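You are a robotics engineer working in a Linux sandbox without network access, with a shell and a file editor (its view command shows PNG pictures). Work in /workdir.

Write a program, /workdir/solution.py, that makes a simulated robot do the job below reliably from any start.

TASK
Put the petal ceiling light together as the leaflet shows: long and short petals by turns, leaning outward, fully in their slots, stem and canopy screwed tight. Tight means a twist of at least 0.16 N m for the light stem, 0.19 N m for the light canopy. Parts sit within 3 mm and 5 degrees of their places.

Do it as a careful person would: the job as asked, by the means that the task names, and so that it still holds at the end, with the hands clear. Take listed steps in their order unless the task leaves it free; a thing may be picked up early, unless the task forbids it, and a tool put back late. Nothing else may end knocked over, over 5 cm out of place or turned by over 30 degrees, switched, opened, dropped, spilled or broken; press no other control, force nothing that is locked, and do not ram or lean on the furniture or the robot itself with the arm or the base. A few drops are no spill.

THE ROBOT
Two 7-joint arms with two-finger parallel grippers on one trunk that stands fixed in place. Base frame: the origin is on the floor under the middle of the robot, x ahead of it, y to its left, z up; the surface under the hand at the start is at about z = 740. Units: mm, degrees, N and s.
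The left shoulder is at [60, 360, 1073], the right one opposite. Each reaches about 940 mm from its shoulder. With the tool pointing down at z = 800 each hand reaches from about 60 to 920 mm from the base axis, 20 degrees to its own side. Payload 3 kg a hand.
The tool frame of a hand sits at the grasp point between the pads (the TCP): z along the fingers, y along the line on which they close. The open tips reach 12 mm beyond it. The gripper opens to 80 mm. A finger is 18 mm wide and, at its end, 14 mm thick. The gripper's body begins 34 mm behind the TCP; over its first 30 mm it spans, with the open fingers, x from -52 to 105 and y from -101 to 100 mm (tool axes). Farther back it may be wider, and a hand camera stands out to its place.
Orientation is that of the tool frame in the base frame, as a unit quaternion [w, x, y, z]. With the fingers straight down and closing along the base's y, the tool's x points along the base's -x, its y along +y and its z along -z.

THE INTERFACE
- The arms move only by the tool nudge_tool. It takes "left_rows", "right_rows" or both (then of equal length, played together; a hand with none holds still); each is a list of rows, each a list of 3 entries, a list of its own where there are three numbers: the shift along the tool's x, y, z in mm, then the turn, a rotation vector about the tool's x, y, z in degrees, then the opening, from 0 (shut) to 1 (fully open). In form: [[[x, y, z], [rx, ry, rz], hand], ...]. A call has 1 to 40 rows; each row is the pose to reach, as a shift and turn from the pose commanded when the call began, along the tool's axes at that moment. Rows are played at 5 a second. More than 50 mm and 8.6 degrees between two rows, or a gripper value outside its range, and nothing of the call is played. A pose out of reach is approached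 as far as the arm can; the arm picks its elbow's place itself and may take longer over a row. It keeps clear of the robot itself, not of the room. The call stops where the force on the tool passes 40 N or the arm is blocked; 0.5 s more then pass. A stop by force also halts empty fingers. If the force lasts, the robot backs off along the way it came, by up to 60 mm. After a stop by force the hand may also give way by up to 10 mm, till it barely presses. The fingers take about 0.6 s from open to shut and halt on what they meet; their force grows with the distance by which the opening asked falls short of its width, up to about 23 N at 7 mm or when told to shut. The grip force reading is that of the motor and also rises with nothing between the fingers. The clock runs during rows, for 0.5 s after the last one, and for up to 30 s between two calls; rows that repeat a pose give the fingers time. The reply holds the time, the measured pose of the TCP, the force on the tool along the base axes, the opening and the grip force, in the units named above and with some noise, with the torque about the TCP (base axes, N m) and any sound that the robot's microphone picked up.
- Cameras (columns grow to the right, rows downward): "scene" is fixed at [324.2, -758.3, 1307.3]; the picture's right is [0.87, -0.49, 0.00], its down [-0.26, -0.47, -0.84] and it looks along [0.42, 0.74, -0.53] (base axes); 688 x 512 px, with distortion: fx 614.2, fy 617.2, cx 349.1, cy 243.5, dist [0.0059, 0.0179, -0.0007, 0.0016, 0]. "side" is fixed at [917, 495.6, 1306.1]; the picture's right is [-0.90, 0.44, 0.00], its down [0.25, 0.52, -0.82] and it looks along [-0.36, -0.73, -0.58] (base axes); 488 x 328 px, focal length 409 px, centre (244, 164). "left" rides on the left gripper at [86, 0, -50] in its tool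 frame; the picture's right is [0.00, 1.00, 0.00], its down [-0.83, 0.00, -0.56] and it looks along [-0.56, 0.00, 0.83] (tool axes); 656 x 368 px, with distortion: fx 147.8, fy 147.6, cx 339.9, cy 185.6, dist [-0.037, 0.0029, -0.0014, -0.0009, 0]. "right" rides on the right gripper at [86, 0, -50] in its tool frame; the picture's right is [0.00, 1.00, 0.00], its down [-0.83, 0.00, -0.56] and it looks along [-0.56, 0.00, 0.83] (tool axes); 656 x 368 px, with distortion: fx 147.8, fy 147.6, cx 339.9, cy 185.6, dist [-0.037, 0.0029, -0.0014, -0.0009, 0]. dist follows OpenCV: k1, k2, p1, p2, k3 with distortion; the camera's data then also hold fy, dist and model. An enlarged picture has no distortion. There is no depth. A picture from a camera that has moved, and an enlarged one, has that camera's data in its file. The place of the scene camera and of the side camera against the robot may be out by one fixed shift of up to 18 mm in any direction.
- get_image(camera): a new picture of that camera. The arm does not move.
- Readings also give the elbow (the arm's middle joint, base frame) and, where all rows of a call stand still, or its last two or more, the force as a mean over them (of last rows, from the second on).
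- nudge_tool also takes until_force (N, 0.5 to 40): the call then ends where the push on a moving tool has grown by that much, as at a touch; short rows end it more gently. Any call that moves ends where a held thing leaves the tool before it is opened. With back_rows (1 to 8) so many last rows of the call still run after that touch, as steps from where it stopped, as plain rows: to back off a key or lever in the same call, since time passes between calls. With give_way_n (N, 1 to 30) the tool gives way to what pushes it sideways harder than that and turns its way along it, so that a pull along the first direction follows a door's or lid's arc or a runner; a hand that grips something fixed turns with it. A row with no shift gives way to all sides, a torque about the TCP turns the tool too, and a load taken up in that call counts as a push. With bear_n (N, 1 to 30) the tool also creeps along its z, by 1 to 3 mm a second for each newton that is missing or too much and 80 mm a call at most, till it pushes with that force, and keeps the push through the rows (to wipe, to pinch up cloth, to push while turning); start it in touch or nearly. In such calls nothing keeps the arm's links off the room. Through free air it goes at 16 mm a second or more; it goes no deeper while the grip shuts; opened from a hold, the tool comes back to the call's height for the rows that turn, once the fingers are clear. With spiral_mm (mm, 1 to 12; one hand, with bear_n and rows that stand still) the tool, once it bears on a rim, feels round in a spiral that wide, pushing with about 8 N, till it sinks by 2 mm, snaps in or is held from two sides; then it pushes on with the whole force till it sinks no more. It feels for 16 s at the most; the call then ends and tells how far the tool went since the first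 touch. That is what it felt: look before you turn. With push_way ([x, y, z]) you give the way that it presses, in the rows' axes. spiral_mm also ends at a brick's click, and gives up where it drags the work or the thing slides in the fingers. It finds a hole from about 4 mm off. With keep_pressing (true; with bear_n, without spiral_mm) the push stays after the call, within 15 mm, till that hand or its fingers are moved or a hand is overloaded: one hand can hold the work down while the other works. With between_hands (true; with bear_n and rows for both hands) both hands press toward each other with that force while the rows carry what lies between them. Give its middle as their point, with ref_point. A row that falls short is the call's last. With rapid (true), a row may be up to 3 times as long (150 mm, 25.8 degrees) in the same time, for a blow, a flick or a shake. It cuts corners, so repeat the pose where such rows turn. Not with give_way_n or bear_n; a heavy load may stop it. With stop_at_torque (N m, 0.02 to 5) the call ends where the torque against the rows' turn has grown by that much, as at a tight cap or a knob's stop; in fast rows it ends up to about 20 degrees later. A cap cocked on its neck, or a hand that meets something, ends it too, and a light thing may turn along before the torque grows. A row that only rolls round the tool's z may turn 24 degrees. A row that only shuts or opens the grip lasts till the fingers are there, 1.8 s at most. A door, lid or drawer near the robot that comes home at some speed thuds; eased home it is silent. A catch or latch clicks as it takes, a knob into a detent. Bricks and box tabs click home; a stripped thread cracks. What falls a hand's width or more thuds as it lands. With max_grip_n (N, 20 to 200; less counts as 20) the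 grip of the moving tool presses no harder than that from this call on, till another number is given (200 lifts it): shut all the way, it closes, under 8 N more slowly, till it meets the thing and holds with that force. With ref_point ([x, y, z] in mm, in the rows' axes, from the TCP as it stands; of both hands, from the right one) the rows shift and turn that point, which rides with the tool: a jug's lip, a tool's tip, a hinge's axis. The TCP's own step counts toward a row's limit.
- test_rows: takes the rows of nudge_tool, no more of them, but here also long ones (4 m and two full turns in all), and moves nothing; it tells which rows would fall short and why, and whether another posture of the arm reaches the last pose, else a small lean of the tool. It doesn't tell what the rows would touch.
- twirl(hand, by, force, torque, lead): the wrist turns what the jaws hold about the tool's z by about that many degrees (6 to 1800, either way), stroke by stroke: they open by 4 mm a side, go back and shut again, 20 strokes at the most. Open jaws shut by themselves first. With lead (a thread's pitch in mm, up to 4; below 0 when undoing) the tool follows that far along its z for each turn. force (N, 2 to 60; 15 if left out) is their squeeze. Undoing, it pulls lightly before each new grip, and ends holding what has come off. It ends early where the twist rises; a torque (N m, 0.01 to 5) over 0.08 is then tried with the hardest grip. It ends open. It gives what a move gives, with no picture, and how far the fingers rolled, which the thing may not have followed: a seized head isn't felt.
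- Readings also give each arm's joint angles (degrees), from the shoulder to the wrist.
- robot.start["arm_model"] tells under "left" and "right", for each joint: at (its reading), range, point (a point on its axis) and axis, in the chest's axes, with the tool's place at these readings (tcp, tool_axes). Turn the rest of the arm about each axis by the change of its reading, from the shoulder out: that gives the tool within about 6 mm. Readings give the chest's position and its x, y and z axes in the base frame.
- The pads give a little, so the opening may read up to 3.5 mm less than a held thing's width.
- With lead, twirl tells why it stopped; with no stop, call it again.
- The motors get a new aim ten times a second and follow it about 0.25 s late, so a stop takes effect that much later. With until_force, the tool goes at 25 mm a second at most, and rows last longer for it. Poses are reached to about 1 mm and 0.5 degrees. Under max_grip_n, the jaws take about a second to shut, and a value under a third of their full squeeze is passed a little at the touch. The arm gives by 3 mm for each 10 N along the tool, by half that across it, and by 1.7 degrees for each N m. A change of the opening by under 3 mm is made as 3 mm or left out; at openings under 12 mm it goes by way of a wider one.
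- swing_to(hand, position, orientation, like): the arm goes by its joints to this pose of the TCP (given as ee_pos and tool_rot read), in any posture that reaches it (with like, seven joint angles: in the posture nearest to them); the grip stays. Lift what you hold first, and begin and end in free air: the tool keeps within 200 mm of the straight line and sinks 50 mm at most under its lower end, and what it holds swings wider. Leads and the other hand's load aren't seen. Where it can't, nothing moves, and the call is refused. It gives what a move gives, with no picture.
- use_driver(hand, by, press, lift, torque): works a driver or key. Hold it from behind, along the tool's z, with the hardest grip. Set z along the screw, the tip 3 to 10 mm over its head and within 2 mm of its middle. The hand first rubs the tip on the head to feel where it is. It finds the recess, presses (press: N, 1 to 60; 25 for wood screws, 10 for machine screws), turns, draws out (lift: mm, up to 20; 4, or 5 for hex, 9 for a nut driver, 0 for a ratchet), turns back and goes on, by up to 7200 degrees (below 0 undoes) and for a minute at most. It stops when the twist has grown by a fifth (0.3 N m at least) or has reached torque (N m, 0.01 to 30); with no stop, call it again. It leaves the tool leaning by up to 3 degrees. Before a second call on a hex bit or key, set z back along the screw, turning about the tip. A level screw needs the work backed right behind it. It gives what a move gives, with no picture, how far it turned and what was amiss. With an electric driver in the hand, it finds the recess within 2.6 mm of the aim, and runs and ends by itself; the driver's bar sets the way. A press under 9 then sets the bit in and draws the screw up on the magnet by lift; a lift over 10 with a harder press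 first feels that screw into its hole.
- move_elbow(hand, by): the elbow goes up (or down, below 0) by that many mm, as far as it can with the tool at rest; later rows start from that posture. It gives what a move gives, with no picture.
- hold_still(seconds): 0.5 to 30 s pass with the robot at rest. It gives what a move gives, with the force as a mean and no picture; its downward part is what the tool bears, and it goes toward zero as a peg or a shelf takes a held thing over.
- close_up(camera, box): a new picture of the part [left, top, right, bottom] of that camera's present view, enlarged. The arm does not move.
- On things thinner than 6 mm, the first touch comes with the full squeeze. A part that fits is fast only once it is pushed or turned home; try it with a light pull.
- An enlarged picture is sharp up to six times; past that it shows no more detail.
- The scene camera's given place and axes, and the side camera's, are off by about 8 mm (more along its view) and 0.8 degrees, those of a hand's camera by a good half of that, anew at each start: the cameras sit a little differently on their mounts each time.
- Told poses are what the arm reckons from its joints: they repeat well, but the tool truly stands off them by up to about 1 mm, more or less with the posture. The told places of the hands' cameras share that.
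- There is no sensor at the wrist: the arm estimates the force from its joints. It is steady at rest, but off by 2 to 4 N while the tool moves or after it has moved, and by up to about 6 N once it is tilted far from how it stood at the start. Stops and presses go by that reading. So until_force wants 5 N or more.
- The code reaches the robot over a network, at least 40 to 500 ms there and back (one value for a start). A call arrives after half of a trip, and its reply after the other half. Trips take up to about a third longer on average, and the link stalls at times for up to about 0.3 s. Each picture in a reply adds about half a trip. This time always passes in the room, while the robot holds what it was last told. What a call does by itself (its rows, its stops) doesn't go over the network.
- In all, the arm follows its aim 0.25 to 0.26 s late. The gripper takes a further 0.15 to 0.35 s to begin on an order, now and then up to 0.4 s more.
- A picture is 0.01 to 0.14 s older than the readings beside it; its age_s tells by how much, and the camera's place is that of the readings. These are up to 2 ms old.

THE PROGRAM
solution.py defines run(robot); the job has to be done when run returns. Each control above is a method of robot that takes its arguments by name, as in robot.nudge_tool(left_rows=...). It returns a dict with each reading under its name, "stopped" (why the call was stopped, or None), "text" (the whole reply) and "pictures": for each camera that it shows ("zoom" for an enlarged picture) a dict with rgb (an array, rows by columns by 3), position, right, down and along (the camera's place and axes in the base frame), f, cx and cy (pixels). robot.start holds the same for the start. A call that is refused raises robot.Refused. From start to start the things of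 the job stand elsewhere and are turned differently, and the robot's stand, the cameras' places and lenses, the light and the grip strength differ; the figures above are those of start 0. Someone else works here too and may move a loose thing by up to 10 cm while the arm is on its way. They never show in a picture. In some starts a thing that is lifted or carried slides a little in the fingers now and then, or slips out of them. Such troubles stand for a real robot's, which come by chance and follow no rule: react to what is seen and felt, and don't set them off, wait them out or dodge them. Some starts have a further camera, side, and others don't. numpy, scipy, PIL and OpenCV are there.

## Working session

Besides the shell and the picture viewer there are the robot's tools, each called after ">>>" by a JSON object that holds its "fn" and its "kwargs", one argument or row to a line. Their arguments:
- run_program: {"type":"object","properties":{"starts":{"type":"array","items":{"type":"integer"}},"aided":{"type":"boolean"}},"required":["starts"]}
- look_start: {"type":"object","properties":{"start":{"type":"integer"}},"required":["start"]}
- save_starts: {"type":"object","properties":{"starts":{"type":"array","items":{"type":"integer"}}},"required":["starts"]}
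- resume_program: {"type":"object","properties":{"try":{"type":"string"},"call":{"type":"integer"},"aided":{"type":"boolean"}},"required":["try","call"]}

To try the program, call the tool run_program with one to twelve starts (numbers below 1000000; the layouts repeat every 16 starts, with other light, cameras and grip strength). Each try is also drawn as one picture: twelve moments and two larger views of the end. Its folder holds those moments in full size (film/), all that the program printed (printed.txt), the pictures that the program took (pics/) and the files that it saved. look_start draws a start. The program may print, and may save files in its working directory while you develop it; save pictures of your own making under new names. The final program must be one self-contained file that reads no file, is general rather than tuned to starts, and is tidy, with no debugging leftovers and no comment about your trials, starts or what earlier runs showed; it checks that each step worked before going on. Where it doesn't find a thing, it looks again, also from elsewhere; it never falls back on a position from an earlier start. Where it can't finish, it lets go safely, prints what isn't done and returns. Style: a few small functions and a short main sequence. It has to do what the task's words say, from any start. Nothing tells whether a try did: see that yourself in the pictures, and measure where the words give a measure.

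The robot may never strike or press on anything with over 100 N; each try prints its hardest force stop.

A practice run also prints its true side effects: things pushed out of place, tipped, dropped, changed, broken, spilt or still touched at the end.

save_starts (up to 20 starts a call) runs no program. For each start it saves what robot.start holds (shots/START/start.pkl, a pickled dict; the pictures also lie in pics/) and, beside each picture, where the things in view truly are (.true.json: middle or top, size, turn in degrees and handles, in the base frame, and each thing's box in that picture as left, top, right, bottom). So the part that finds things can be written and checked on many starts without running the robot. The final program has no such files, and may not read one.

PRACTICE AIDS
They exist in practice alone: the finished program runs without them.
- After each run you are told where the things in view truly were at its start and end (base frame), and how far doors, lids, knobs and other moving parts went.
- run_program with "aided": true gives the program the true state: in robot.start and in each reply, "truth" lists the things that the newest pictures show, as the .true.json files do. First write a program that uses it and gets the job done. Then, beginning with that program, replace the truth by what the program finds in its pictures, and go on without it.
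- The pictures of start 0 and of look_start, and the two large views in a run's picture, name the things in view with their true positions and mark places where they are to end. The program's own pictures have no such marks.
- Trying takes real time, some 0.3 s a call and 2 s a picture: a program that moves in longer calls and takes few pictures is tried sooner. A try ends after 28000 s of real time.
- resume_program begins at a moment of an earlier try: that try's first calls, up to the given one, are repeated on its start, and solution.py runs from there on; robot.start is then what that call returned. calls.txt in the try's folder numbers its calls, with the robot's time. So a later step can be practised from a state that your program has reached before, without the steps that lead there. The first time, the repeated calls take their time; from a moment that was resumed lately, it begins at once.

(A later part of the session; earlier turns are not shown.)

```bash
cd /workdir && cat src/15_search.py src/20_kinematics.py src/25_room.py
```

```text
# ---------------------------------------------------------------- searching the table

class Votes:
    """For each cell over the table, up to a height, the share of the views that show a colour there."""

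    def __init__(self, views, images, height, cell=4.0):
        low = self.low = np.array([TABLE_EDGE, -700, TABLE + 2])
        self.cell = cell
        size = np.ceil(((1040, 780, TABLE + height) - low) / cell).astype(int) + 1
        total, self.count = np.zeros((2, size[2], size[0], size[1]), np.float32)
        rows, columns = np.ogrid[:size[0], :size[1]]
        for view, image in zip(views, images):
            lens = pose(axes=[[view.focal, 0, view.centre[0]], [0, view.focal, view.centre[1]], [0, 0, 1]])
            layers = np.dstack([image / 255, 1 - view.nearness]).astype(np.float32)
            for level in range(size[2]):
                plane = [[0, cell, low[0]], [cell, 0, low[1]], [0, 0, low[2] + level * cell], [0, 0, 1]]
                warp = (lens @ inverse(view.pose))[:3] @ plane
                seen = cv2.warpPerspective(layers, warp, (size[1], size[0]), flags=cv2.WARP_INVERSE_MAP)
                depth = (warp[2, 0] * columns + warp[2, 2]).astype(np.float32) + np.float32(warp[2, 1] * rows)
                shown = ((1 - seen[..., 1]) * (depth - cell) < 1) & (depth > 20)
                total[level] += seen[..., 0] * shown
                self.count[level] += shown
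        self.count = np.moveaxis(self.count, 0, 2)
        self.share = np.ascontiguousarray((np.moveaxis(total, 0, 2) + 0.15) / (self.count + 0.4))
        self.share[[0, -1]] = self.share[:, [0, -1]] = self.share[..., -1] = 0

    def places(self, cells):
        return np.argwhere(cells) * self.cell + self.low

    def mean_at(self, poses, points, share):
        """The mean share at the points of a body, for many poses of it."""
        cells = (moved(poses.astype(np.float32), np.float32(points)) - np.float32(self.low)) / self.cell + 0.5
        index = np.ravel_multi_index(np.moveaxis(cells.astype(np.int32), -1, 0), share.shape, mode="clip")
        return (share.ravel()[index] * (cells[..., 2] > -1)).mean(-1)


def spread_out(points, count):
    """So many of the points, as far from each other as may be."""
    chosen, distance = [], length(points - points.mean(0))
    for _ in range(count):
        chosen.append(points[distance.argmax()])
        distance = np.minimum(distance if len(chosen) > 1 else np.inf, length(points - chosen[-1]))
    return np.array(chosen)


def many_poses(places, rotations):
    out = np.tile(np.eye(4), (len(places), 1, 1))
    out[:, :3, 3], out[:, :3, :3] = places, rotations.as_matrix()
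    return out


def probes(shape, height):
    """Points on the shape and points just off its sharp edges, up to a height."""
    points, _, one, other = np.swapaxes(shape.edges, 0, 1)
    around = (points + 8 * unit(one + other))[((one * other).sum(1) < 0.7) & (points[:, 2] < height)]
    around[:, 2] = np.maximum(around[:, 2], shape.skin[:, 2].min())
    return spread_out(shape.skin[shape.skin[:, 2] < height], 70), spread_out(around, 50)


def local_best(poses, scores, centre, count):
    """Which poses are among the `count` best in their neighbourhood, best first."""
    order = np.argsort(-scores)
    cells = np.floor(moved(poses[order], centre[None])[:, 0, :2] / 40) @ (1, 1000)
    rank = np.tril(cells[:, None] == cells, -1).sum(1)
    return order[(rank < count) & (scores[order] > 0.1)]


def likely_poses(shape, votes, stances):
    """Poses at which the shape fills cells of its colour and ends where they end, best first.

    `stances` are the ways it may stand on the table; with none it may lie any way.
    """
    inside, around = probes(shape, (votes.share.shape[2] - 3) * votes.cell if stances else np.inf)
    seeds, centre = thinned(votes.places(votes.share > 0.65), 14), inside.mean(0)
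    if stances:
        seeds, stances = thinned(seeds * (1, 1, 0), 14) + TABLE * UP, np.array(stances)
        spread = np.array([8, 8, 1, 0, 0, 4 * (len(stances) > 3)])
    else:
        anchor = shape.skin[length(shape.skin - centre).argmin()]
        stances = many_poses(np.zeros((1200, 3)), Rotation.random(1200, random_state=0)) @ shift(*-anchor)
        spread = np.array([6, 6, 6, 12, 12, 12])
    if len(seeds) == 0:
        return []
    random = np.random.default_rng(0)
    seeds, blurred = random.permutation(seeds)[:2000], ndimage.gaussian_filter(ndimage.maximum_filter(votes.share, 3), 1)
    scores = np.array([votes.mean_at(shift(*seed) @ stances, inside[:20], blurred) for seed in seeds])
    poses = np.array([shift(*seed) @ stances[k] for seed, row in zip(seeds, scores) for k in np.argsort(-row)[:2]])
    for size in np.geomspace(1, 0.15, 12):
        steps = random.normal(size=(20, 6)) * spread * size * (np.arange(20) > 0)[:, None]
        steps = many_poses(steps[:, :3], Rotation.from_rotvec(steps[:, 3:], degrees=True))
        trials = poses[:, None] @ (shift(*centre) @ steps @ shift(*-centre))
        scores = votes.mean_at(trials, inside, votes.share) - 0.6 * votes.mean_at(trials, around, votes.share)
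        poses = trials[np.arange(len(trials)), scores.argmax(1)]
        poses = poses[local_best(poses, scores.max(1), centre, 8 + 30 * size ** 2)]
    return list(poses)


def apart(shape, one, other):
    """How far two poses of a shape differ, on average over its skin."""
    points = shape.skin[::max(1, len(shape.skin) // 100)]
    return cKDTree(moved(one, shape.skin)).query(moved(other, points))[0].mean()


def shifted(shape, one, other):
    """How far the points of a shape go from one pose to another, on average."""
    return length(moved(one, shape.probe) - moved(other, shape.probe)).mean()


def best_views(views, shape, where, count):
    points = moved(where, shape.skin[::10])
    worth = [view.shows(points).mean() * view.focal / length(points - view.pose[:3, 3]).mean() for view in views]
    return [views[k] for k in np.argsort(worth)[::-1][:count] if worth[k] > 0]


def fill(shape, where, views):
    """How much of the shape shows in its own colour, counted in whole views."""
    points = moved(where, shape.skin[::max(1, len(shape.skin) // 150)])
    return sum(np.mean(view.at(view.colour(shape.colour), view.project(points)) / 255 * view.shows(points))
               for view in views)


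def look_alikes(shape):
    """Changes of a pose that leave much of the outline as it was."""
    if shape is HUB:
        return [turn(z=angle) for angle in range(0, 36, 9)]
    if shape is LEAFLET:
        return [shift(y=step) for step in sorted(range(-224, 225, 14), key=abs)]
    if shape not in PETALS:
        tilts = [turn(*angle * spin[:3, 0]) for angle in (40, 90) for spin in spins(45)] + [turn(x=180)]
        return [shift(z=step) for step in (0, -8, 8)] + [
            shift(*shape.middle) @ tilt @ shift(*-shape.middle) for tilt in tilts if shape in ROUND]
    middle = shape.skin.mean(0)
    chord, *others = np.linalg.svd(shape.skin - middle, full_matrices=False)[2]
    turns = [chord * angle for angle in (0, 180, 35, -35, 145, -145, 70, -70, 110, -110)] + [axis * 180 for axis in others]
    return [shift(*middle) @ turn(*by) @ shift(*-middle) for by in turns]


def fit_likeliest(shape, poses, views, leeway):
    """Fit the first pose and its rivals at that place; gives the result and the poses elsewhere."""
    middles = moved(np.array(poses), shape.middle[None])[:, 0]
    near, rivals = length(middles - middles[0]) < 0.5 * shape.radius, []
    for where in itertools.compress(poses, near):
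        if len(rivals) < 5 and all(apart(shape, where, rival) > 2.5 for rival in rivals):
            rivals.append(where)
    views = best_views(views, shape, poses[0], 6)
    where, support = best_fit(shape, rivals, views, leeway)
    where, support = best_fit(shape, [where @ change for change in look_alikes(shape)], views, leeway)
    return where, support, list(itertools.compress(poses, ~near))


def search(shape, views, count, height, stances=None):
    """Up to `count` poses of a shape below a height. Each find is blanked out, so that it counts once."""
    found, doubtful, before = [], [], -1

    def shows(where):
        return (moved(where, shape.vertices)[:, 2].min() > TABLE - 9 and
                fill(shape, where, best_views(views, shape, where, 5)) > min(1, (80 / shape.radius) ** 2))

    while before < len(found) < count:
        before = len(found)
        poses = likely_poses(shape, Votes(views, [view.colour(shape.colour) for view in views], height), stances)
        for _ in range(count - before + 3):
            if poses and len(found) < count:
                where, support, poses = fit_likeliest(shape, poses, views, UPRIGHT if stances else FREE)
                if support > 0.55 and shows(where):
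                    found.append(where)
                    views = [view.without([(shape, where)]) for view in views]
                    poses = list(filter(shows, poses))
                elif support > 0.35:
                    doubtful.append((support, where))
    for _, where in sorted(doubtful, key=lambda pair: -pair[0]):
        if len(found) < count and shows(where):
            found.append(where)
            views = [view.without([(shape, where)]) for view in views]
    return found


def as_expected(view, solids):
    """A view with the known things blanked out, but for the parts that show as they should.

    Also gives how much each pixel shows such a part or the bare table.
    """
    parts = [(shape, where) for shape, where in solids if shape in PETALS + (RACK, HUB)]
    shown = np.max([view.colour("table") * 0] + [view.silhouette(*part) * view.colour(part[0].colour) for part in parts], 0)
    out = view.without(solids)
    out.nearness = np.where(shown > 128, view.among(solids).nearness, out.nearness)
    return out, np.maximum(shown, view.colour("table"))


def find_clutter(views, solids):
    """Points on whatever stands on the table besides the known things."""
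    views, expected = zip(*(as_expected(view, solids) for view in views))
    votes = Votes(views, [255 - image for image in expected], 200, cell=5)
    filled = (votes.share > 0.8) & (votes.count >= 2)
    filled[..., 0] = filled[..., 1]
    borne = np.logical_and.accumulate(ndimage.maximum_filter(filled, (5, 5, 1)), axis=2)
    filled = ndimage.binary_opening(filled & borne, np.ones((2, 2, 1)))
    filled = np.logical_or.accumulate(filled[..., ::-1], axis=2)[..., ::-1]
    return votes.places(filled & ~ndimage.binary_erosion(filled, iterations=4, border_value=1))


def carved(clutter, view, solids):
    """The points of clutter that a view does not see through."""
    view, expected = as_expected(view, solids)
    return clutter[~view.shows(clutter) | (view.at(cv2.blur(expected, (7, 7)), view.project(clutter)) < 235)]


# ---------------------------------------------------------------- what the arms can reach

class Kinematics:
    """Forward and inverse kinematics of one arm, for many poses at once."""

    REST = np.array([10.0, 15.0, 5.0, 110.0, 0.0, 55.0])
    MARGIN = np.array([[10, 10, 10, 45, 10, 8, 6], [10, 10, 10, 8, 10, 8, 6]])

    def __init__(self, model, chest):
        self.at = np.array(model["at"])
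        self.points = moved(chest, model["point"])
        self.axes = unit(model["axis"]) @ chest[:3, :3].T
        self.lines = np.dstack([np.c_[self.points, np.ones(7)], np.c_[self.axes, np.zeros(7)]])
        self.screws = np.array([[np.r_[np.c_[np.cross(np.eye(3), axis), np.cross(point, axis)], np.zeros((1, 4))]]
                                for point, axis in zip(self.points, self.axes)])
        self.tool = chest @ pose(model["tcp"], Rotation.from_matrix(np.transpose(model["tool_axes"])).as_matrix())
        self.low, self.high = np.transpose(model["range"]) + self.MARGIN * [[1], [-1]]

    def forward(self, joints):
        """The tool's poses, and the points and axes of the joints."""
        angles = np.radians(joints - self.at).T[..., None, None]
        steps = np.eye(4) + np.sin(angles) * self.screws + (1 - np.cos(angles)) * (self.screws @ self.screws)
        totals = np.stack(list(itertools.accumulate(steps, np.matmul)), 1)
        lines = totals[..., :3, :] @ self.lines
        return totals[:, -1] @ self.tool, lines[..., 0], lines[..., 1]

    def solve(self, goals):
        """Joint angles near the rest posture for tool poses, and which poses are within reach."""
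        goals = np.reshape(goals, (-1, 4, 4))
        joints = np.tile(np.r_[self.REST, 0], (len(goals), 1))
        for pull in np.r_[np.full(14, 0.3), np.zeros(5)]:
            tools, points, axes = self.forward(joints)
            error = np.c_[goals[:, :3, 3] - tools[:, :3, 3], 200 * (goals[:, :3, 2] - tools[:, :3, 2])]
            rates = np.radians(np.dstack([np.cross(axes, tools[:, None, :3, 3] - points),
                                          200 * np.cross(axes, tools[:, None, :3, 2])]))[:, :6]
            gram = rates @ np.swapaxes(rates, 1, 2) + 0.03 * np.eye(6)
            wanted = rates @ error[..., None] + 0.03 * pull * (self.REST - joints[:, :6])[..., None]
            step = np.linalg.solve(gram, wanted)[..., 0]
            step *= 25 / np.maximum(25, abs(step).max(1, keepdims=True))
            joints[:, :6] = np.clip(joints[:, :6] + step, self.low[:6], self.high[:6])
        across = np.einsum("nij,ni->nj", tools[:, :3, :2], goals[:, :3, 0])
        roll = np.degrees(np.arctan2(across[:, 1], across[:, 0])) * np.sign(self.axes[6] @ self.tool[:3, 2])
        joints[:, 6] = (roll - self.low[6]) % 360 + self.low[6]
        return joints, (length(error) < 2) & (joints[:, 6] < self.high[6])


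# ---------------------------------------------------------------- room for the hands

@functools.lru_cache(50)
def hand_boxes(gap):
    """Low and high corners of the hand's parts; the wider ones get a margin."""
    boxes = np.array(FINGER + PALM, float) + np.outer([0, 0, 0, 0, 3, 4, 4, 4, 4], (-1, 1))[:, None]
    boxes[:len(FINGER), 1] += gap / 2
    return boxes[..., 0], boxes[..., 1]


def hand_room(tool, gap, points, most=25):
    """How far a hand is from the nearest of the points, up to a limit."""
    low, high = hand_boxes(gap)
    x, y, z = tool[:3, :3].T @ points.T - (tool[:3, 3] @ tool[:3, :3])[:, None]
    y = abs(y)
    near = (z < 12 + most) & (y < 106 + most) & (abs(x - 27) < 83 + most)
    near &= (z < most - 31) | ((abs(x) < 11 + most) & (y < gap / 2 + 26 + most))
    local = np.array([x[near], y[near], z[near]])
    return np.maximum(low[..., None] - local, local - high[..., None]).max(1).min(initial=most)


def hand_height(tools, gap):
    """How far the lowest point of a hand is above the table, for one pose or many."""
    up = tools[..., 2, :3].copy()
    up[..., 1] = -abs(up[..., 1])
    lowest = np.minimum(*(corners * up[..., None, :] for corners in hand_boxes(0))).sum(-1)
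    lowest[..., :len(FINGER)] += (up[..., 1] * gap / 2)[..., None]
    return tools[..., 2, 3] + lowest.min(-1) - TABLE


def arm_balls(kinematics, joints):
    """Middles of balls that fill the wrist and the forearm, which bulges to one side, for many postures."""
    tools, points, axes = kinematics.forward(joints)
    elbow, wrist, last = points[:, 3:4], points[:, 4:5], moved(tools, [(0, 0, -207)])
    forearm = wrist + np.linspace(0, 1, 6)[:, None] * (elbow - wrist)
    return np.concatenate([last, forearm, forearm[:, :2] + 56 * axes[:, 5:6]], 1)


def arm_skin(kinematics, joints, tool, gap):
    """Points on a hand and its forearm."""
    ball = ARM_RADIUS * Rotation.random(60, random_state=0).as_matrix()[:, 0]
    links = arm_balls(kinematics, joints[None])[0][:, None] + ball
    return np.vstack([skin_of(hand_solids(tool, gap)), links.reshape(-1, 3)])


def skin_of(solids):
    return np.vstack([np.zeros((0, 3))] + [moved(where, shape.skin) for shape, where in solids])


class Obstacles:
    """The table and points above it that an arm has to keep clear of."""

    def __init__(self, points):
        self.points, self.tree = points, cKDTree(points, balanced_tree=False)

    def near(self, place, radius):
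        return self.points[length(self.points - place) < radius]

    def room_at(self, points, most=25):
        """How far the points are from the nearest obstacle."""
        distances = self.tree.query(points, distance_upper_bound=most)[0]
        return np.minimum(distances, points[..., 2] - TABLE).min(-1, initial=most)

    def depths_about(self, place, top):
        """A function that tells how deep points near a place lie, seen from above, in what is below a height."""
        def cells(points):
            return tuple(np.moveaxis((points - place + 280)[..., :2].astype(int), -1, 0))

        low, free = self.near(place, 275), np.ones((560, 560), bool)
        free[cells(low[low[:, 2] < top])] = False
        depth = ndimage.distance_transform_edt(ndimage.distance_transform_edt(free) < 6) - 5
        return lambda points: np.maximum(depth[cells(points)], 0)

    def roughly_free(self, tools, gaps):
        """Which of many poses leave the inside of the hand empty: a quick first check."""
        left = (hand_height(tools, gaps) > 0.8).nonzero()[0]
        for (x, y, z, radius), side in itertools.product(FINGER_BALLS + PALM_BALLS, (1, -1)):
            across = side * (y + (z > -34) * gaps[left] / 2)
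            middles = (tools[left] @ (x, 0, z, 1) + tools[left, :, 1] * across[:, None])[:, :3]
            left = left[np.isinf(self.tree.query(middles, distance_upper_bound=radius)[0])]
        return left

    def room_for(self, kinematics, joints, tools, gap):
        """How far a hand and its arm are from the nearest obstacle, for many poses."""
        places = tools[:, :3, 3]
        points = self.near(places[0], 320 + length(places - places[0]).max()) if len(tools) else None
        hand = np.minimum([hand_room(tool, gap, points) for tool in tools], hand_height(tools, gap))
        return np.minimum(hand, self.room_at(arm_balls(kinematics, joints), ARM_RADIUS + 25) - ARM_RADIUS)
```

```bash
cd /workdir && cat src/30_arm.py src/35_looking.py
```

```text
# ---------------------------------------------------------------- the arms

class Arm:
    """One arm with its camera. `grip` is the pose of the held thing in the tool frame."""

    def __init__(self, cell, name):
        start = cell.readings
        self.cell, self.name, self.side = cell, name, 1 if name == "left" else -1
        chest = pose(start["chest position"], np.transpose(start["chest axes"]))
        self.kinematics = Kinematics(start["arm_model"][name], chest)
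        self.camera, self.lens = Camera(name), start["pictures"][name]
        self.mount = inverse(self.tool) @ told_pose(self.lens)
        self.opening, self.held, self.grip, self.shunned = 80.0, None, None, []

    @property
    def tool(self):
        w, x, y, z = self.cell.readings[self.name + "_tool_rot"]
        return pose(self.cell.readings[self.name + "_ee_pos"], Rotation.from_quat([x, y, z, w]).as_matrix())

    @property
    def joints(self):
        return np.array(self.cell.readings[self.name + "_joint angles"])

    @property
    def gap(self):
        return self.cell.readings[self.name + "_finger_gap"]

    @property
    def other(self):
        return next(arm for arm in self.cell.arms if arm is not self)

    def hold(self, where):
        """Note that the held thing is at this pose now."""
        self.held.pose, self.grip = where, inverse(self.tool) @ where

    def take(self, thing):
        self.held = thing
        self.hold(thing.pose)

    def play(self, steps, **options):
        """Play rows of shifts and turns; gives why they were stopped, if they were."""
        rows = [[list(map(float, step[:3])), list(map(float, step[3:])), self.opening / 80] for step in steps]
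        stopped = self.cell.call("nudge_tool", **{self.name + "_rows": rows}, **options)["stopped"]
        if stopped and self.held and "left the tool" in stopped:
            self.lose()
        return stopped

    def lose(self):
        thing, self.held = self.held, None
        raise Lost(f"the {thing.shape.name} is not in the {self.name} hand")

    def set_opening(self, opening):
        self.opening = min(float(opening), 80.0)
        self.play(np.zeros((2, 6)))

    def follow(self, tools):
        """Go through poses that are a row apart; tells whether the arm could."""
        for part in (tools[first:first + 20] for first in range(0, len(tools), 20)):
            stopped = self.play([twist(inverse(self.tool) @ tool) for tool in part])
            if stopped:
                raise Lost(f"the {self.name} arm was stopped: {stopped}")
            if self.off(part[-1]) > 10:
                return False
        return True

    def off(self, goal):
        """How far the tool is from a pose; a degree counts as three millimetres."""
        way = twist(inverse(self.tool) @ goal)
        return max(length(way[:3]), 3 * length(way[3:]))

    def fall_short(self, goal):
        self.shunned.append(goal)
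        raise Trouble(f"the {self.name} arm falls short")

    def move(self, goal, step=15.0, within=1.5):
        """Go straight to a pose nearby."""
        for _ in range(3):
            way = twist(inverse(self.tool) @ goal)
            if length(way[3:]) > 25:
                raise Trouble(f"the {self.name} hand would have to turn too far in a tight spot")
            if max(length(way[:3]), length(way[3:])) < within:
                return
            self.follow([self.tool @ untwist(part) for part in parts_of(way, step)])
        if self.off(goal) > 5:
            self.fall_short(goal)

    def touch(self, goal, force=6.0, step=1.5):
        """Go slowly towards a pose till something is met twice in one place; gives the way that is left."""
        for _ in range(4):
            before = self.tool
            stopped = self.play(parts_of(twist(inverse(before) @ goal), step), until_force=force)
            if not stopped or length(self.tool[:3, 3] - before[:3, 3]) < 1:
                break
        return length(self.tool[:3, 3] - goal[:3, 3])

    def back_off(self, distance):
        self.move(self.tool @ shift(z=-distance))

    def raised(self, tool, height):
        """A pose brought up to a height, and a little nearer to the shoulder."""
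        rise = height - tool[2, 3]
        inwards = unit((self.kinematics.points[0] - tool[:3, 3]) * (1, 1, 0))
        return shift(*rise * (UP + 0.3 * inwards * (length(tool[:2, 3]) > 550))) @ tool

    def way_through(self, stops):
        """Postures and poses, a row apart, that lead through the stops by even joint motion."""
        corners, reached = self.kinematics.solve([self.tool] + stops)
        if not reached[1:].all():
            return [], []
        corners[0, 6] -= 360 * round((corners[0, 6] - self.joints[6]) / 360)
        joints = np.vstack([np.linspace(a, b, 400) for a, b in zip(corners, corners[1:])])
        tools = self.kinematics.forward(joints)[0]
        off = twist(inverse(tools[0]) @ self.tool)
        tools[:400] = tools[:400] @ [untwist(off * part) for part in np.linspace(1, 0, 400)]
        changes = np.diff(tools, axis=0)
        turns = np.degrees(np.linalg.norm(changes[:, :3, :3], axis=(1, 2)) / 2 ** 0.5)
        rows = np.cumsum(np.maximum(length(changes[:, :3, 3]) / 22, turns / 5.5))
        chosen = np.searchsorted(rows, np.linspace(0, rows[-1], int(rows[-1]) + 2))
        return joints[chosen], np.concatenate([tools[chosen[:-1]], [stops[-1]]])

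    def room(self, obstacles, tools, joints=None, gap=None):
        """How far the arm and what it holds are from the nearest obstacle, for many poses."""
        joints, reached = self.kinematics.solve(tools) if joints is None else (joints, True)
        room = obstacles.room_for(self.kinematics, joints, tools, self.gap if gap is None else gap)
        if self.held:
            room = np.minimum(room, obstacles.room_at(moved(tools @ self.grip, self.held.shape.probe)))
        return np.where(reached, room, -np.inf)

    def way_out(self, obstacles, tool):
        """The pose with the most room that can be reached from a tight spot by a straight shift."""
        ways = np.array([UP] + [moved(spin @ turn(y=lean), UP) for lean in (30, 60, 85) for spin in spins(30)])
        spans = np.array([0, 8, 16, 28, 42, 60, 80, 105, 130])
        tools = np.array([[shift(*span * way) @ tool for span in spans] for way in ways])
        rooms = np.array([self.room(obstacles, line) for line in tools]).clip(-20)
        worst = np.minimum(np.minimum.accumulate(rooms, axis=1), min(rooms[0, 0], 8))
        worth = rooms + 20 * worst + np.outer(0.04 * ways[:, 2] - 0.02, spans)
        return tools.reshape(-1, 4, 4)[worth.argmax()]

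    def route(self, goal):
        """A clear way to a pose: over the things, and first out of tight spots, if need be."""
        obstacles, first, last = self.cell.obstacles(self, but=self.held), [self.tool], [goal]
        for widening, wanted in ((0.15, 16), (0.1, 16), (0.03, 10), (0, 4)):
            for height in (0, 860, 930, 1000, 1070, 1140):
                over = [self.raised(end, height) for end in (first[-1], last[0]) if end[2, 3] < height]
                joints, tools = self.way_through(first[1:] + over + last)
                if len(tools):
                    room = self.room(obstacles, tools, joints)
                    near = np.min([room[k] + widening * length(tools[:, :3, 3] - tools[k, :3, 3]) for k in (0, -1)], 0)
                    if (room >= np.minimum(near, wanted) - 1.5).all() and room[-1] > 2:
                        return tools[1:]
            first, last = first + [self.way_out(obstacles, first[-1])], [self.way_out(obstacles, last[0])] + last
        self.shunned.append(goal)
        self.move(first[1], step=8)
        raise Lost(f"the {self.name} arm has no clear way")

    def unwind(self):
        """Go up into free air and take the usual posture there."""
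        self.follow(self.route(shift(520, 400 * self.side, 1170) @ downward()))
        if self.tool[2, 3] > 1080:
            readings, like = self.cell.readings, self.kinematics.solve(self.tool)[0][0].tolist()
            with contextlib.suppress(Trouble):
                self.cell.call("swing_to", hand=self.name, position=readings[self.name + "_ee_pos"],
                               orientation=readings[self.name + "_tool_rot"], like=like)

    def travel(self, goal):
        """Go to a pose by a clear way. A shoulder that has turned over would soon be at a joint's end."""
        if abs(self.joints[[0, 2]]).max() > 110 or not self.follow(self.route(goal)):
            self.unwind()
            if not self.follow(self.route(goal)):
                self.fall_short(goal)
        self.move(goal, within=3)

    def park(self):
        rest = shift(310, 570 * self.side, 1090) @ downward()
        if length(self.tool[:3, 3] - rest[:3, 3]) > 10:
            self.travel(rest)

    def picture(self, box):
        reply = self.cell.call("close_up", camera=self.name, box=[int(edge) for edge in box])
        own = hand_solids(self.tool, self.gap)[:3]
        return View(self.camera, reply["pictures"]["zoom"]).among(own + hand_solids(self.other.tool, self.other.gap))

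    def picture_of(self, thing, margin=12.0):
        """An enlarged picture of a thing with a margin of so many mm."""
        points = moved(thing.pose, thing.shape.probe)[:, None] + margin * np.r_[np.eye(3), -np.eye(3)]
        seen = moved(inverse(self.tool @ self.mount @ self.camera.offset), points.reshape(-1, 3))
        slopes = np.clip(seen[:, :2] / np.maximum(seen[:, 2:], 10), -1.3, 1.3)
        pixels = slopes * (1 + self.lens["dist"][0] * (slopes ** 2).sum(1, keepdims=True)) * self.lens["f"]
        pixels += (self.lens["cx"], self.lens["cy"])
        size = np.array(self.lens["rgb"].shape[1::-1])
        middle, half = (pixels.min(0) + pixels.max(0)) / 2, np.maximum(np.ptp(pixels, axis=0) / 2, 35)
        return self.picture([*np.clip(middle - half, 0, size - 40), *np.clip(middle + half, 40, size)])

    def strain(self, tools):
        """How awkward poses are for this arm, endless where out of reach, and the postures for them.

        Poses like those that have given trouble count as awkward too.
        """
        joints, reached = self.kinematics.solve(tools)
        spare = np.minimum(joints - self.kinematics.low, self.kinematics.high - joints)
        strain = ramp(spare, 25, 0).sum(1) + (length(joints[:, :6] - Kinematics.REST) / 130) ** 2
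        for tool in self.shunned:
            alike = (tools[..., :3, :3] * tool[:3, :3]).sum((-1, -2))
            strain += 5 * ramp(length(tools[..., :3, 3] - tool[:3, 3]), 110, 40) * ramp(alike, 2.2, 2.8)
        return np.where(reached, strain, np.inf), joints


def parts_of(way, step):
    """A shift and turn in growing parts, no more than a step apart."""
    count = int(max(length(way[:3]) / step, length(way[3:]) / 5)) + 1
    return np.outer(np.linspace(0, 1, min(count, 40) + 1)[1:], way)


# ---------------------------------------------------------------- what is on the table

class Thing:
    """A thing with its pose; `seat` is its place on the hub once it has been seen to sit there."""

    def __init__(self, shape, where):
        self.shape, self.pose, self.seat = shape, where, None
        self.tried, self.attempts = [], collections.Counter()

    def misgivings(self, places):
        """The cost of touching it again at places where that has been tried before."""
        return 3.0 * (length(places[:, None] - np.reshape(self.tried, (-1, 3))) < 15).sum(1)

    def solids(self):
        return [(shape, self.pose) for shape in [self.shape] + {HUB: [POST], LEAFLET: [FOOT]}.get(self.shape, [])]


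class Cell:
    """The robot, its latest readings and what is known of the table."""

    def __init__(self, robot):
        self.robot, self.readings = robot, dict(robot.start)
        self.things, self.clutter, self.surveys = [], np.zeros((0, 3)), 0
        self.arms = [Arm(self, name) for name in HANDS]

    def call(self, control, **arguments):
        try:
            reply = getattr(self.robot, control)(**arguments)
        except self.robot.Refused as refusal:
            raise Trouble(f"{control} was refused: {refusal}") from refusal
        self.readings.update(reply)
        for arm in self.arms:
            if arm.held:
                arm.held.pose = arm.tool @ arm.grip
        return reply

    def of(self, shape):
        return [thing for thing in self.things if thing.shape is shape]

    def mounted(self, shape=None):
        return [thing for thing in self.things if thing.seat is not None and shape in (None, thing.shape)]

    @property
    def hub(self):
        if not self.of(HUB):
            raise Trouble("the hub is not to be seen")
        return self.of(HUB)[0]

    def put(self, thing, where):
        """Note a thing's new pose; what sits on the hub goes along with it."""
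        change = where @ inverse(thing.pose)
        for each in [thing] + (self.mounted() if thing.shape is HUB else []):
            each.pose = change @ each.pose

    def solids(self, but=None):
        return [solid for thing in self.things for solid in thing.solids() if thing is not but or solid[0] is POST]

    def obstacles(self, arm=None, but=None):
        """The arms' bases, all that is on the table, and the other arm if an arm is named."""
        bases = [(ARM_BASE, shift(*each.kinematics.points[0, :2])) for each in self.arms]
        points = [skin_of(self.solids(but) + bases), self.clutter]
        if arm:
            points.append(arm_skin(arm.other.kinematics, arm.other.joints, arm.other.tool, arm.other.gap))
        return Obstacles(np.vstack(points))

    def refit(self, thing, views, changes=(np.eye(4),), leeway=FREE, enough=SURE):
        """A thing's pose and its support in views, starting from changes of its known pose."""
        views = [view.among(self.solids(but=thing)) for view in views]
        return best_fit(thing.shape, [thing.pose @ change for change in changes], views, leeway, enough)


# ---------------------------------------------------------------- looking

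STANDING = [shift(z=height) for height in (0, 8, 22)]
# Shape, how many there are, the height up to which it is searched for, and how it may stand.
SOUGHT = [(HUB, 1, 40, spins(6, 36)), (RACK, 2, 35, spins(6, 180)), (BOARD, 1, 20, spins(6, 180)),
          (LEAFLET, 2, 25, [shift(-15)]), (RING, 1, 70, STANDING), (STEM, 1, 160, STANDING),
          (CANOPY, 1, 70, STANDING), (SHORT, 5, 135, None), (LONG, 5, 170, None)]


def survey(cell):
    """Pictures of the whole table from both hands, each time from somewhat other places."""
    views, offset = [], np.array([(0, 0, 0), (-25, 60, 10), (-10, -60, -15)][cell.surveys % 3])
    cell.surveys += 1
    for arm, lanes in zip(cell.arms, ((-480, -300, -120), (380, 210, 40))):
        arm.other.park()
        stations, own = [(330, 1100, -20, 170), (500, 1100, -15, 170), (650, 1075, 0, 145)], []
        for y in lanes:
            for x, z, pitch, row in stations:
                arm.travel(shift(*offset + (x, y, z)) @ downward(0, pitch) @ shift(*-arm.mount[:3, 3]))
                own.append(arm.picture([170, row - 97, 510, row + 97]))
            stations.reverse()
        arm.camera.learn_table_colour(own)
        views += own
    return views


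def over_hub(cell, arm, height, yaw):
    """A pose within reach that looks down on the hub, turned by about a yaw from the line of the arm."""
    x, y = cell.hub.pose[:2, 3] - arm.kinematics.points[0, :2]
    changes = np.array(list(itertools.product(range(-90, 91, 30), range(-60, 61, 15), (0, -15, 15))))
    middle = shift(*cell.hub.pose[:2, 3], TABLE + height) @ turn(z=np.degrees(np.arctan2(y, x)))
    tools = np.array([middle @ shift(out) @ downward(arm.side * yaw + by, pitch) for out, by, pitch in changes])
    strain, joints = arm.strain(tools)
    tight = arm.room(cell.obstacles(arm), tools, joints) < 10
    return tools[np.argmin(strain / 2 + length(changes / (40, 30, 15)) + 100 * tight)]


def learn_camera(cell, arm, survey_views):
    """Find how the camera sits on its mount, by turning the hand over the hub."""
    hub, views, yaws = cell.hub, [], [90, 0, -90, -180]
    arm.other.park()
    for height in (250, 145):
        for yaw in yaws:
            arm.travel(over_hub(cell, arm, height, yaw))
            views.append(arm.picture_of(hub, 18))
        yaws.reverse()
    views += best_views([view for view in survey_views if view.camera is arm.camera], HUB, hub.pose, 4)
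    where = calibrate(arm.camera, hub.pose, views, (12, 12, 9, 7, 5, 4, 3, 2))
    where, _ = best_fit(HUB, [where @ change for change in look_alikes(HUB)], views[3:6], UPRIGHT)
    where = calibrate(arm.camera, where, views, (2, 1, 0.6, 0.6))
    if fit(HUB, where, views[:8], (1,), UPRIGHT)[1] < 0.6:
        arm.camera.offset = np.eye(4)
        raise Lost("the hub is not where it was seen")
    cell.put(hub, where)
    arm.camera.learnt = True


def find_hub(cell, views):
    """Search each camera's views apart, as the cameras may not agree yet."""
    _, _, height, stances = SOUGHT[0]
    for arm in cell.arms:
        own = [view for view in views if view.camera is arm.camera]
        for where in search(HUB, own, 1, height, stances):
            yield fit(HUB, where, best_views(own, HUB, where, 6), (2,), UPRIGHT)[1], where


def still_there(cell, thing, views):
    views = best_views(views, thing.shape, thing.pose, 6)
    where, support = cell.refit(thing, views, leeway=FREE if thing.shape in PARTS else UPRIGHT)
    if thing.seat is None and thing.shape is not HUB:
        thing.pose = right_way_up(thing.shape, where)
    if thing.shape in PETALS:
        return support > 0.45 and fill(thing.shape, where, views) > 1
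    return support > 0.45 or thing.seat is not None


def take_stock(cell):
    """Look over the whole table and bring all that is known of it up to date."""
    views = survey(cell)
    if not all(arm.camera.learnt for arm in cell.arms):
        cell.things = [Thing(HUB, where) for _, where in sorted(find_hub(cell, views), key=lambda pair: pair[0])[-1:]]
        for arm in reversed(cell.arms):
            learn_camera(cell, arm, views)
    identify(cell, views)


def identify(cell, views):
    """Forget what is no longer where it was, and search for what is missing."""
    cell.things = [thing for thing in cell.things if still_there(cell, thing, views)]
    if not cell.of(HUB):
        cell.things = [thing for thing in cell.things if thing.seat is None]
    for shape, count, height, stances in SOUGHT:
        for seat in free_seats(cell, shape)[:2 * count] if shape in PARTS and cell.of(HUB) else []:
            thing = Thing(shape, cell.hub.pose @ seat)
            known = any(apart(shape, thing.pose, other.pose) < 8 for other in cell.of(shape))
            if len(cell.of(shape)) < count and not known and still_there(cell, thing, views):
                cell.things += [thing] * (seat_under(cell, thing, 12) is not None)
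        for ways in [stances] + [None] * (shape in ROUND):
            if len(cell.of(shape)) < count:
                alike = [solid for solid in cell.solids() if look_the_same(solid[0], shape)]
                open_views = [view.among(cell.solids()).without(alike) for view in views]
                found = search(shape, open_views, count - len(cell.of(shape)), height, ways)
                cell.things += [Thing(shape, right_way_up(shape, where)) for where in found]
    cell.clutter = find_clutter(views, cell.solids())


def look_the_same(one, other):
    colours = {one.colour, other.colour}
    return len(colours) == 1 or colours in ({"canopy", "brass"}, {"canopy", "white"})


def views_of(cell, arm, thing, count=2, margin=15):
    """Pictures of a thing from well different sides."""
    middle, sights, views = moved(thing.pose, thing.shape.middle), [], []
    back = shift(z=-90 - 0.8 * thing.shape.radius)
    tools = np.array([shift(*middle + (0, 0, rise)) @ downward(yaw, pitch) @ back
                      for yaw in range(0, 360, 15) for pitch in (-20, 0, 15, 30) for rise in (0, 60)])
    strain, joints = arm.strain(tools)
    room = cell.obstacles(arm).room_for(arm.kinematics, joints, tools, arm.gap)
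    eyes = (tools @ arm.mount)[:, :3, 3]
    lines = middle + np.linspace(0.15, 0.8, 12)[:, None] * (eyes - middle)[:, None]
    blocked = ramp(cell.obstacles(arm, but=thing).room_at(lines), 20, 5)
    cost = np.where(room > 15, strain + 2 * blocked + length(eyes - middle) / 100, np.inf)
    for _ in range(count):
        alike = sum(5 * ramp(unit(eyes - middle) @ sight, 0.7, 1) for sight in sights)
        best = np.argmin(cost + alike + length(joints - arm.joints) / 150)
        if np.isinf(cost[best]):
            raise Trouble(f"the {thing.shape.name} cannot be looked at")
        arm.travel(tools[best])
        sights.append(unit(eyes[best] - middle))
        views.append(arm.picture_of(thing, margin))
    return views


def right_way_up(shape, where):
    """The ring is alike at both ends, and the stem cannot stand on its stud."""
    if where[:3, 2] @ (-0.3, 0, 1) < {RING: 0, STEM: -0.6}.get(shape, -np.inf):
        return where @ shift(z=RING_HEIGHT if shape is RING else STEM_HEIGHT - STUD) @ turn(x=180)
    return where


def locate(cell, thing, views):
    """Bring a thing's pose up to date."""
    where, support = cell.refit(thing, views, look_alikes(thing.shape))
    if support < 0.45:
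        raise Lost(f"the {thing.shape.name} is not where it was")
    thing.pose = right_way_up(thing.shape, where)


def confirm(cell, arm, thing, views):
    """Take a last look at a thing before touching it."""
    last, before = arm.picture_of(thing), thing.pose
    where, support = cell.refit(thing, [last], leeway=ONE_EYED, enough=0.5)
    in_sight = last.among(cell.solids(but=thing)).shows(moved(before, thing.shape.probe)).mean() > 0.3
    if in_sight and (support < 0.3 or shifted(thing.shape, before, where) > 6):
        raise Lost(f"the {thing.shape.name} has been moved")
    where, support = cell.refit(thing, views + [last], enough=0.6)
    if support < 0.4 or shifted(thing.shape, before, where) > 6:
        raise Lost(f"the {thing.shape.name} lies otherwise than was thought")
    thing.pose = where


def locate_hub(cell, arm, views=()):
    """Bring the hub's pose up to date. Once its slots are filled, the petals tell how it is turned."""
    hub, petals = cell.hub, cell.mounted(SHORT) + cell.mounted(LONG)
    views, leeway = [arm.picture_of(hub, 8), *views], LEVEL
    if len(petals) == len(SLOTS):
        wide = [arm.picture_of(hub, 70).among([solid for solid in cell.solids() if solid[0] in SCREWED])]
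        changes = [hub.pose @ turn(z=angle) @ inverse(hub.pose) for angle in np.arange(-24, 12, 0.5)]
        change = max(changes, key=lambda change: sum(fill(each.shape, change @ each.pose, wide) for each in petals))
        cell.put(hub, change @ hub.pose)
        leeway = LEVEL[:5] + (0.001,)
    where, support = cell.refit(hub, views, leeway=leeway)
    if support < 0.4:
        raise Lost("the hub is not where it was")
    cell.put(hub, where)


SLIDES = [(0, 0, 0, 0, 9, 0), (0, 0, 0, 12, 0, 0), (0, 0, 7, 0, 0, 0), (0, 0, 0, 0, 0, 15), (0, 0, 0, 0, 20, 0),
          (0, 0, 0, 26, 0, 0), (0, 0, 0, 0, 32, 0), (0, 0, 0, 0, 45, 0)]


def look_at_held(cell, arm, views=None):
    """Find how the thing sits in the hand, also when it has slid or turned there; tells whether it was seen."""
    if arm.gap < 0.6:
        arm.lose()
    thing, leeway = arm.held, FREE if views else ONE_EYED
    where, support = cell.refit(thing, views or [arm.picture_of(thing, 10)], leeway=leeway)
    if support < 0.62:
        slides = [untwist(sign * np.array(slide)) for slide in SLIDES for sign in (1, -1)]
        changes = [inverse(arm.grip) @ slide @ arm.grip for slide in slides]
        slid = cell.refit(thing, views or [arm.picture_of(thing, 45)], changes, leeway, 0.7)
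        if slid[1] > max(0.55, support + 0.15):
            where, support = slid
    if support > 0.42:
        arm.hold(where)
    return support > 0.42
```

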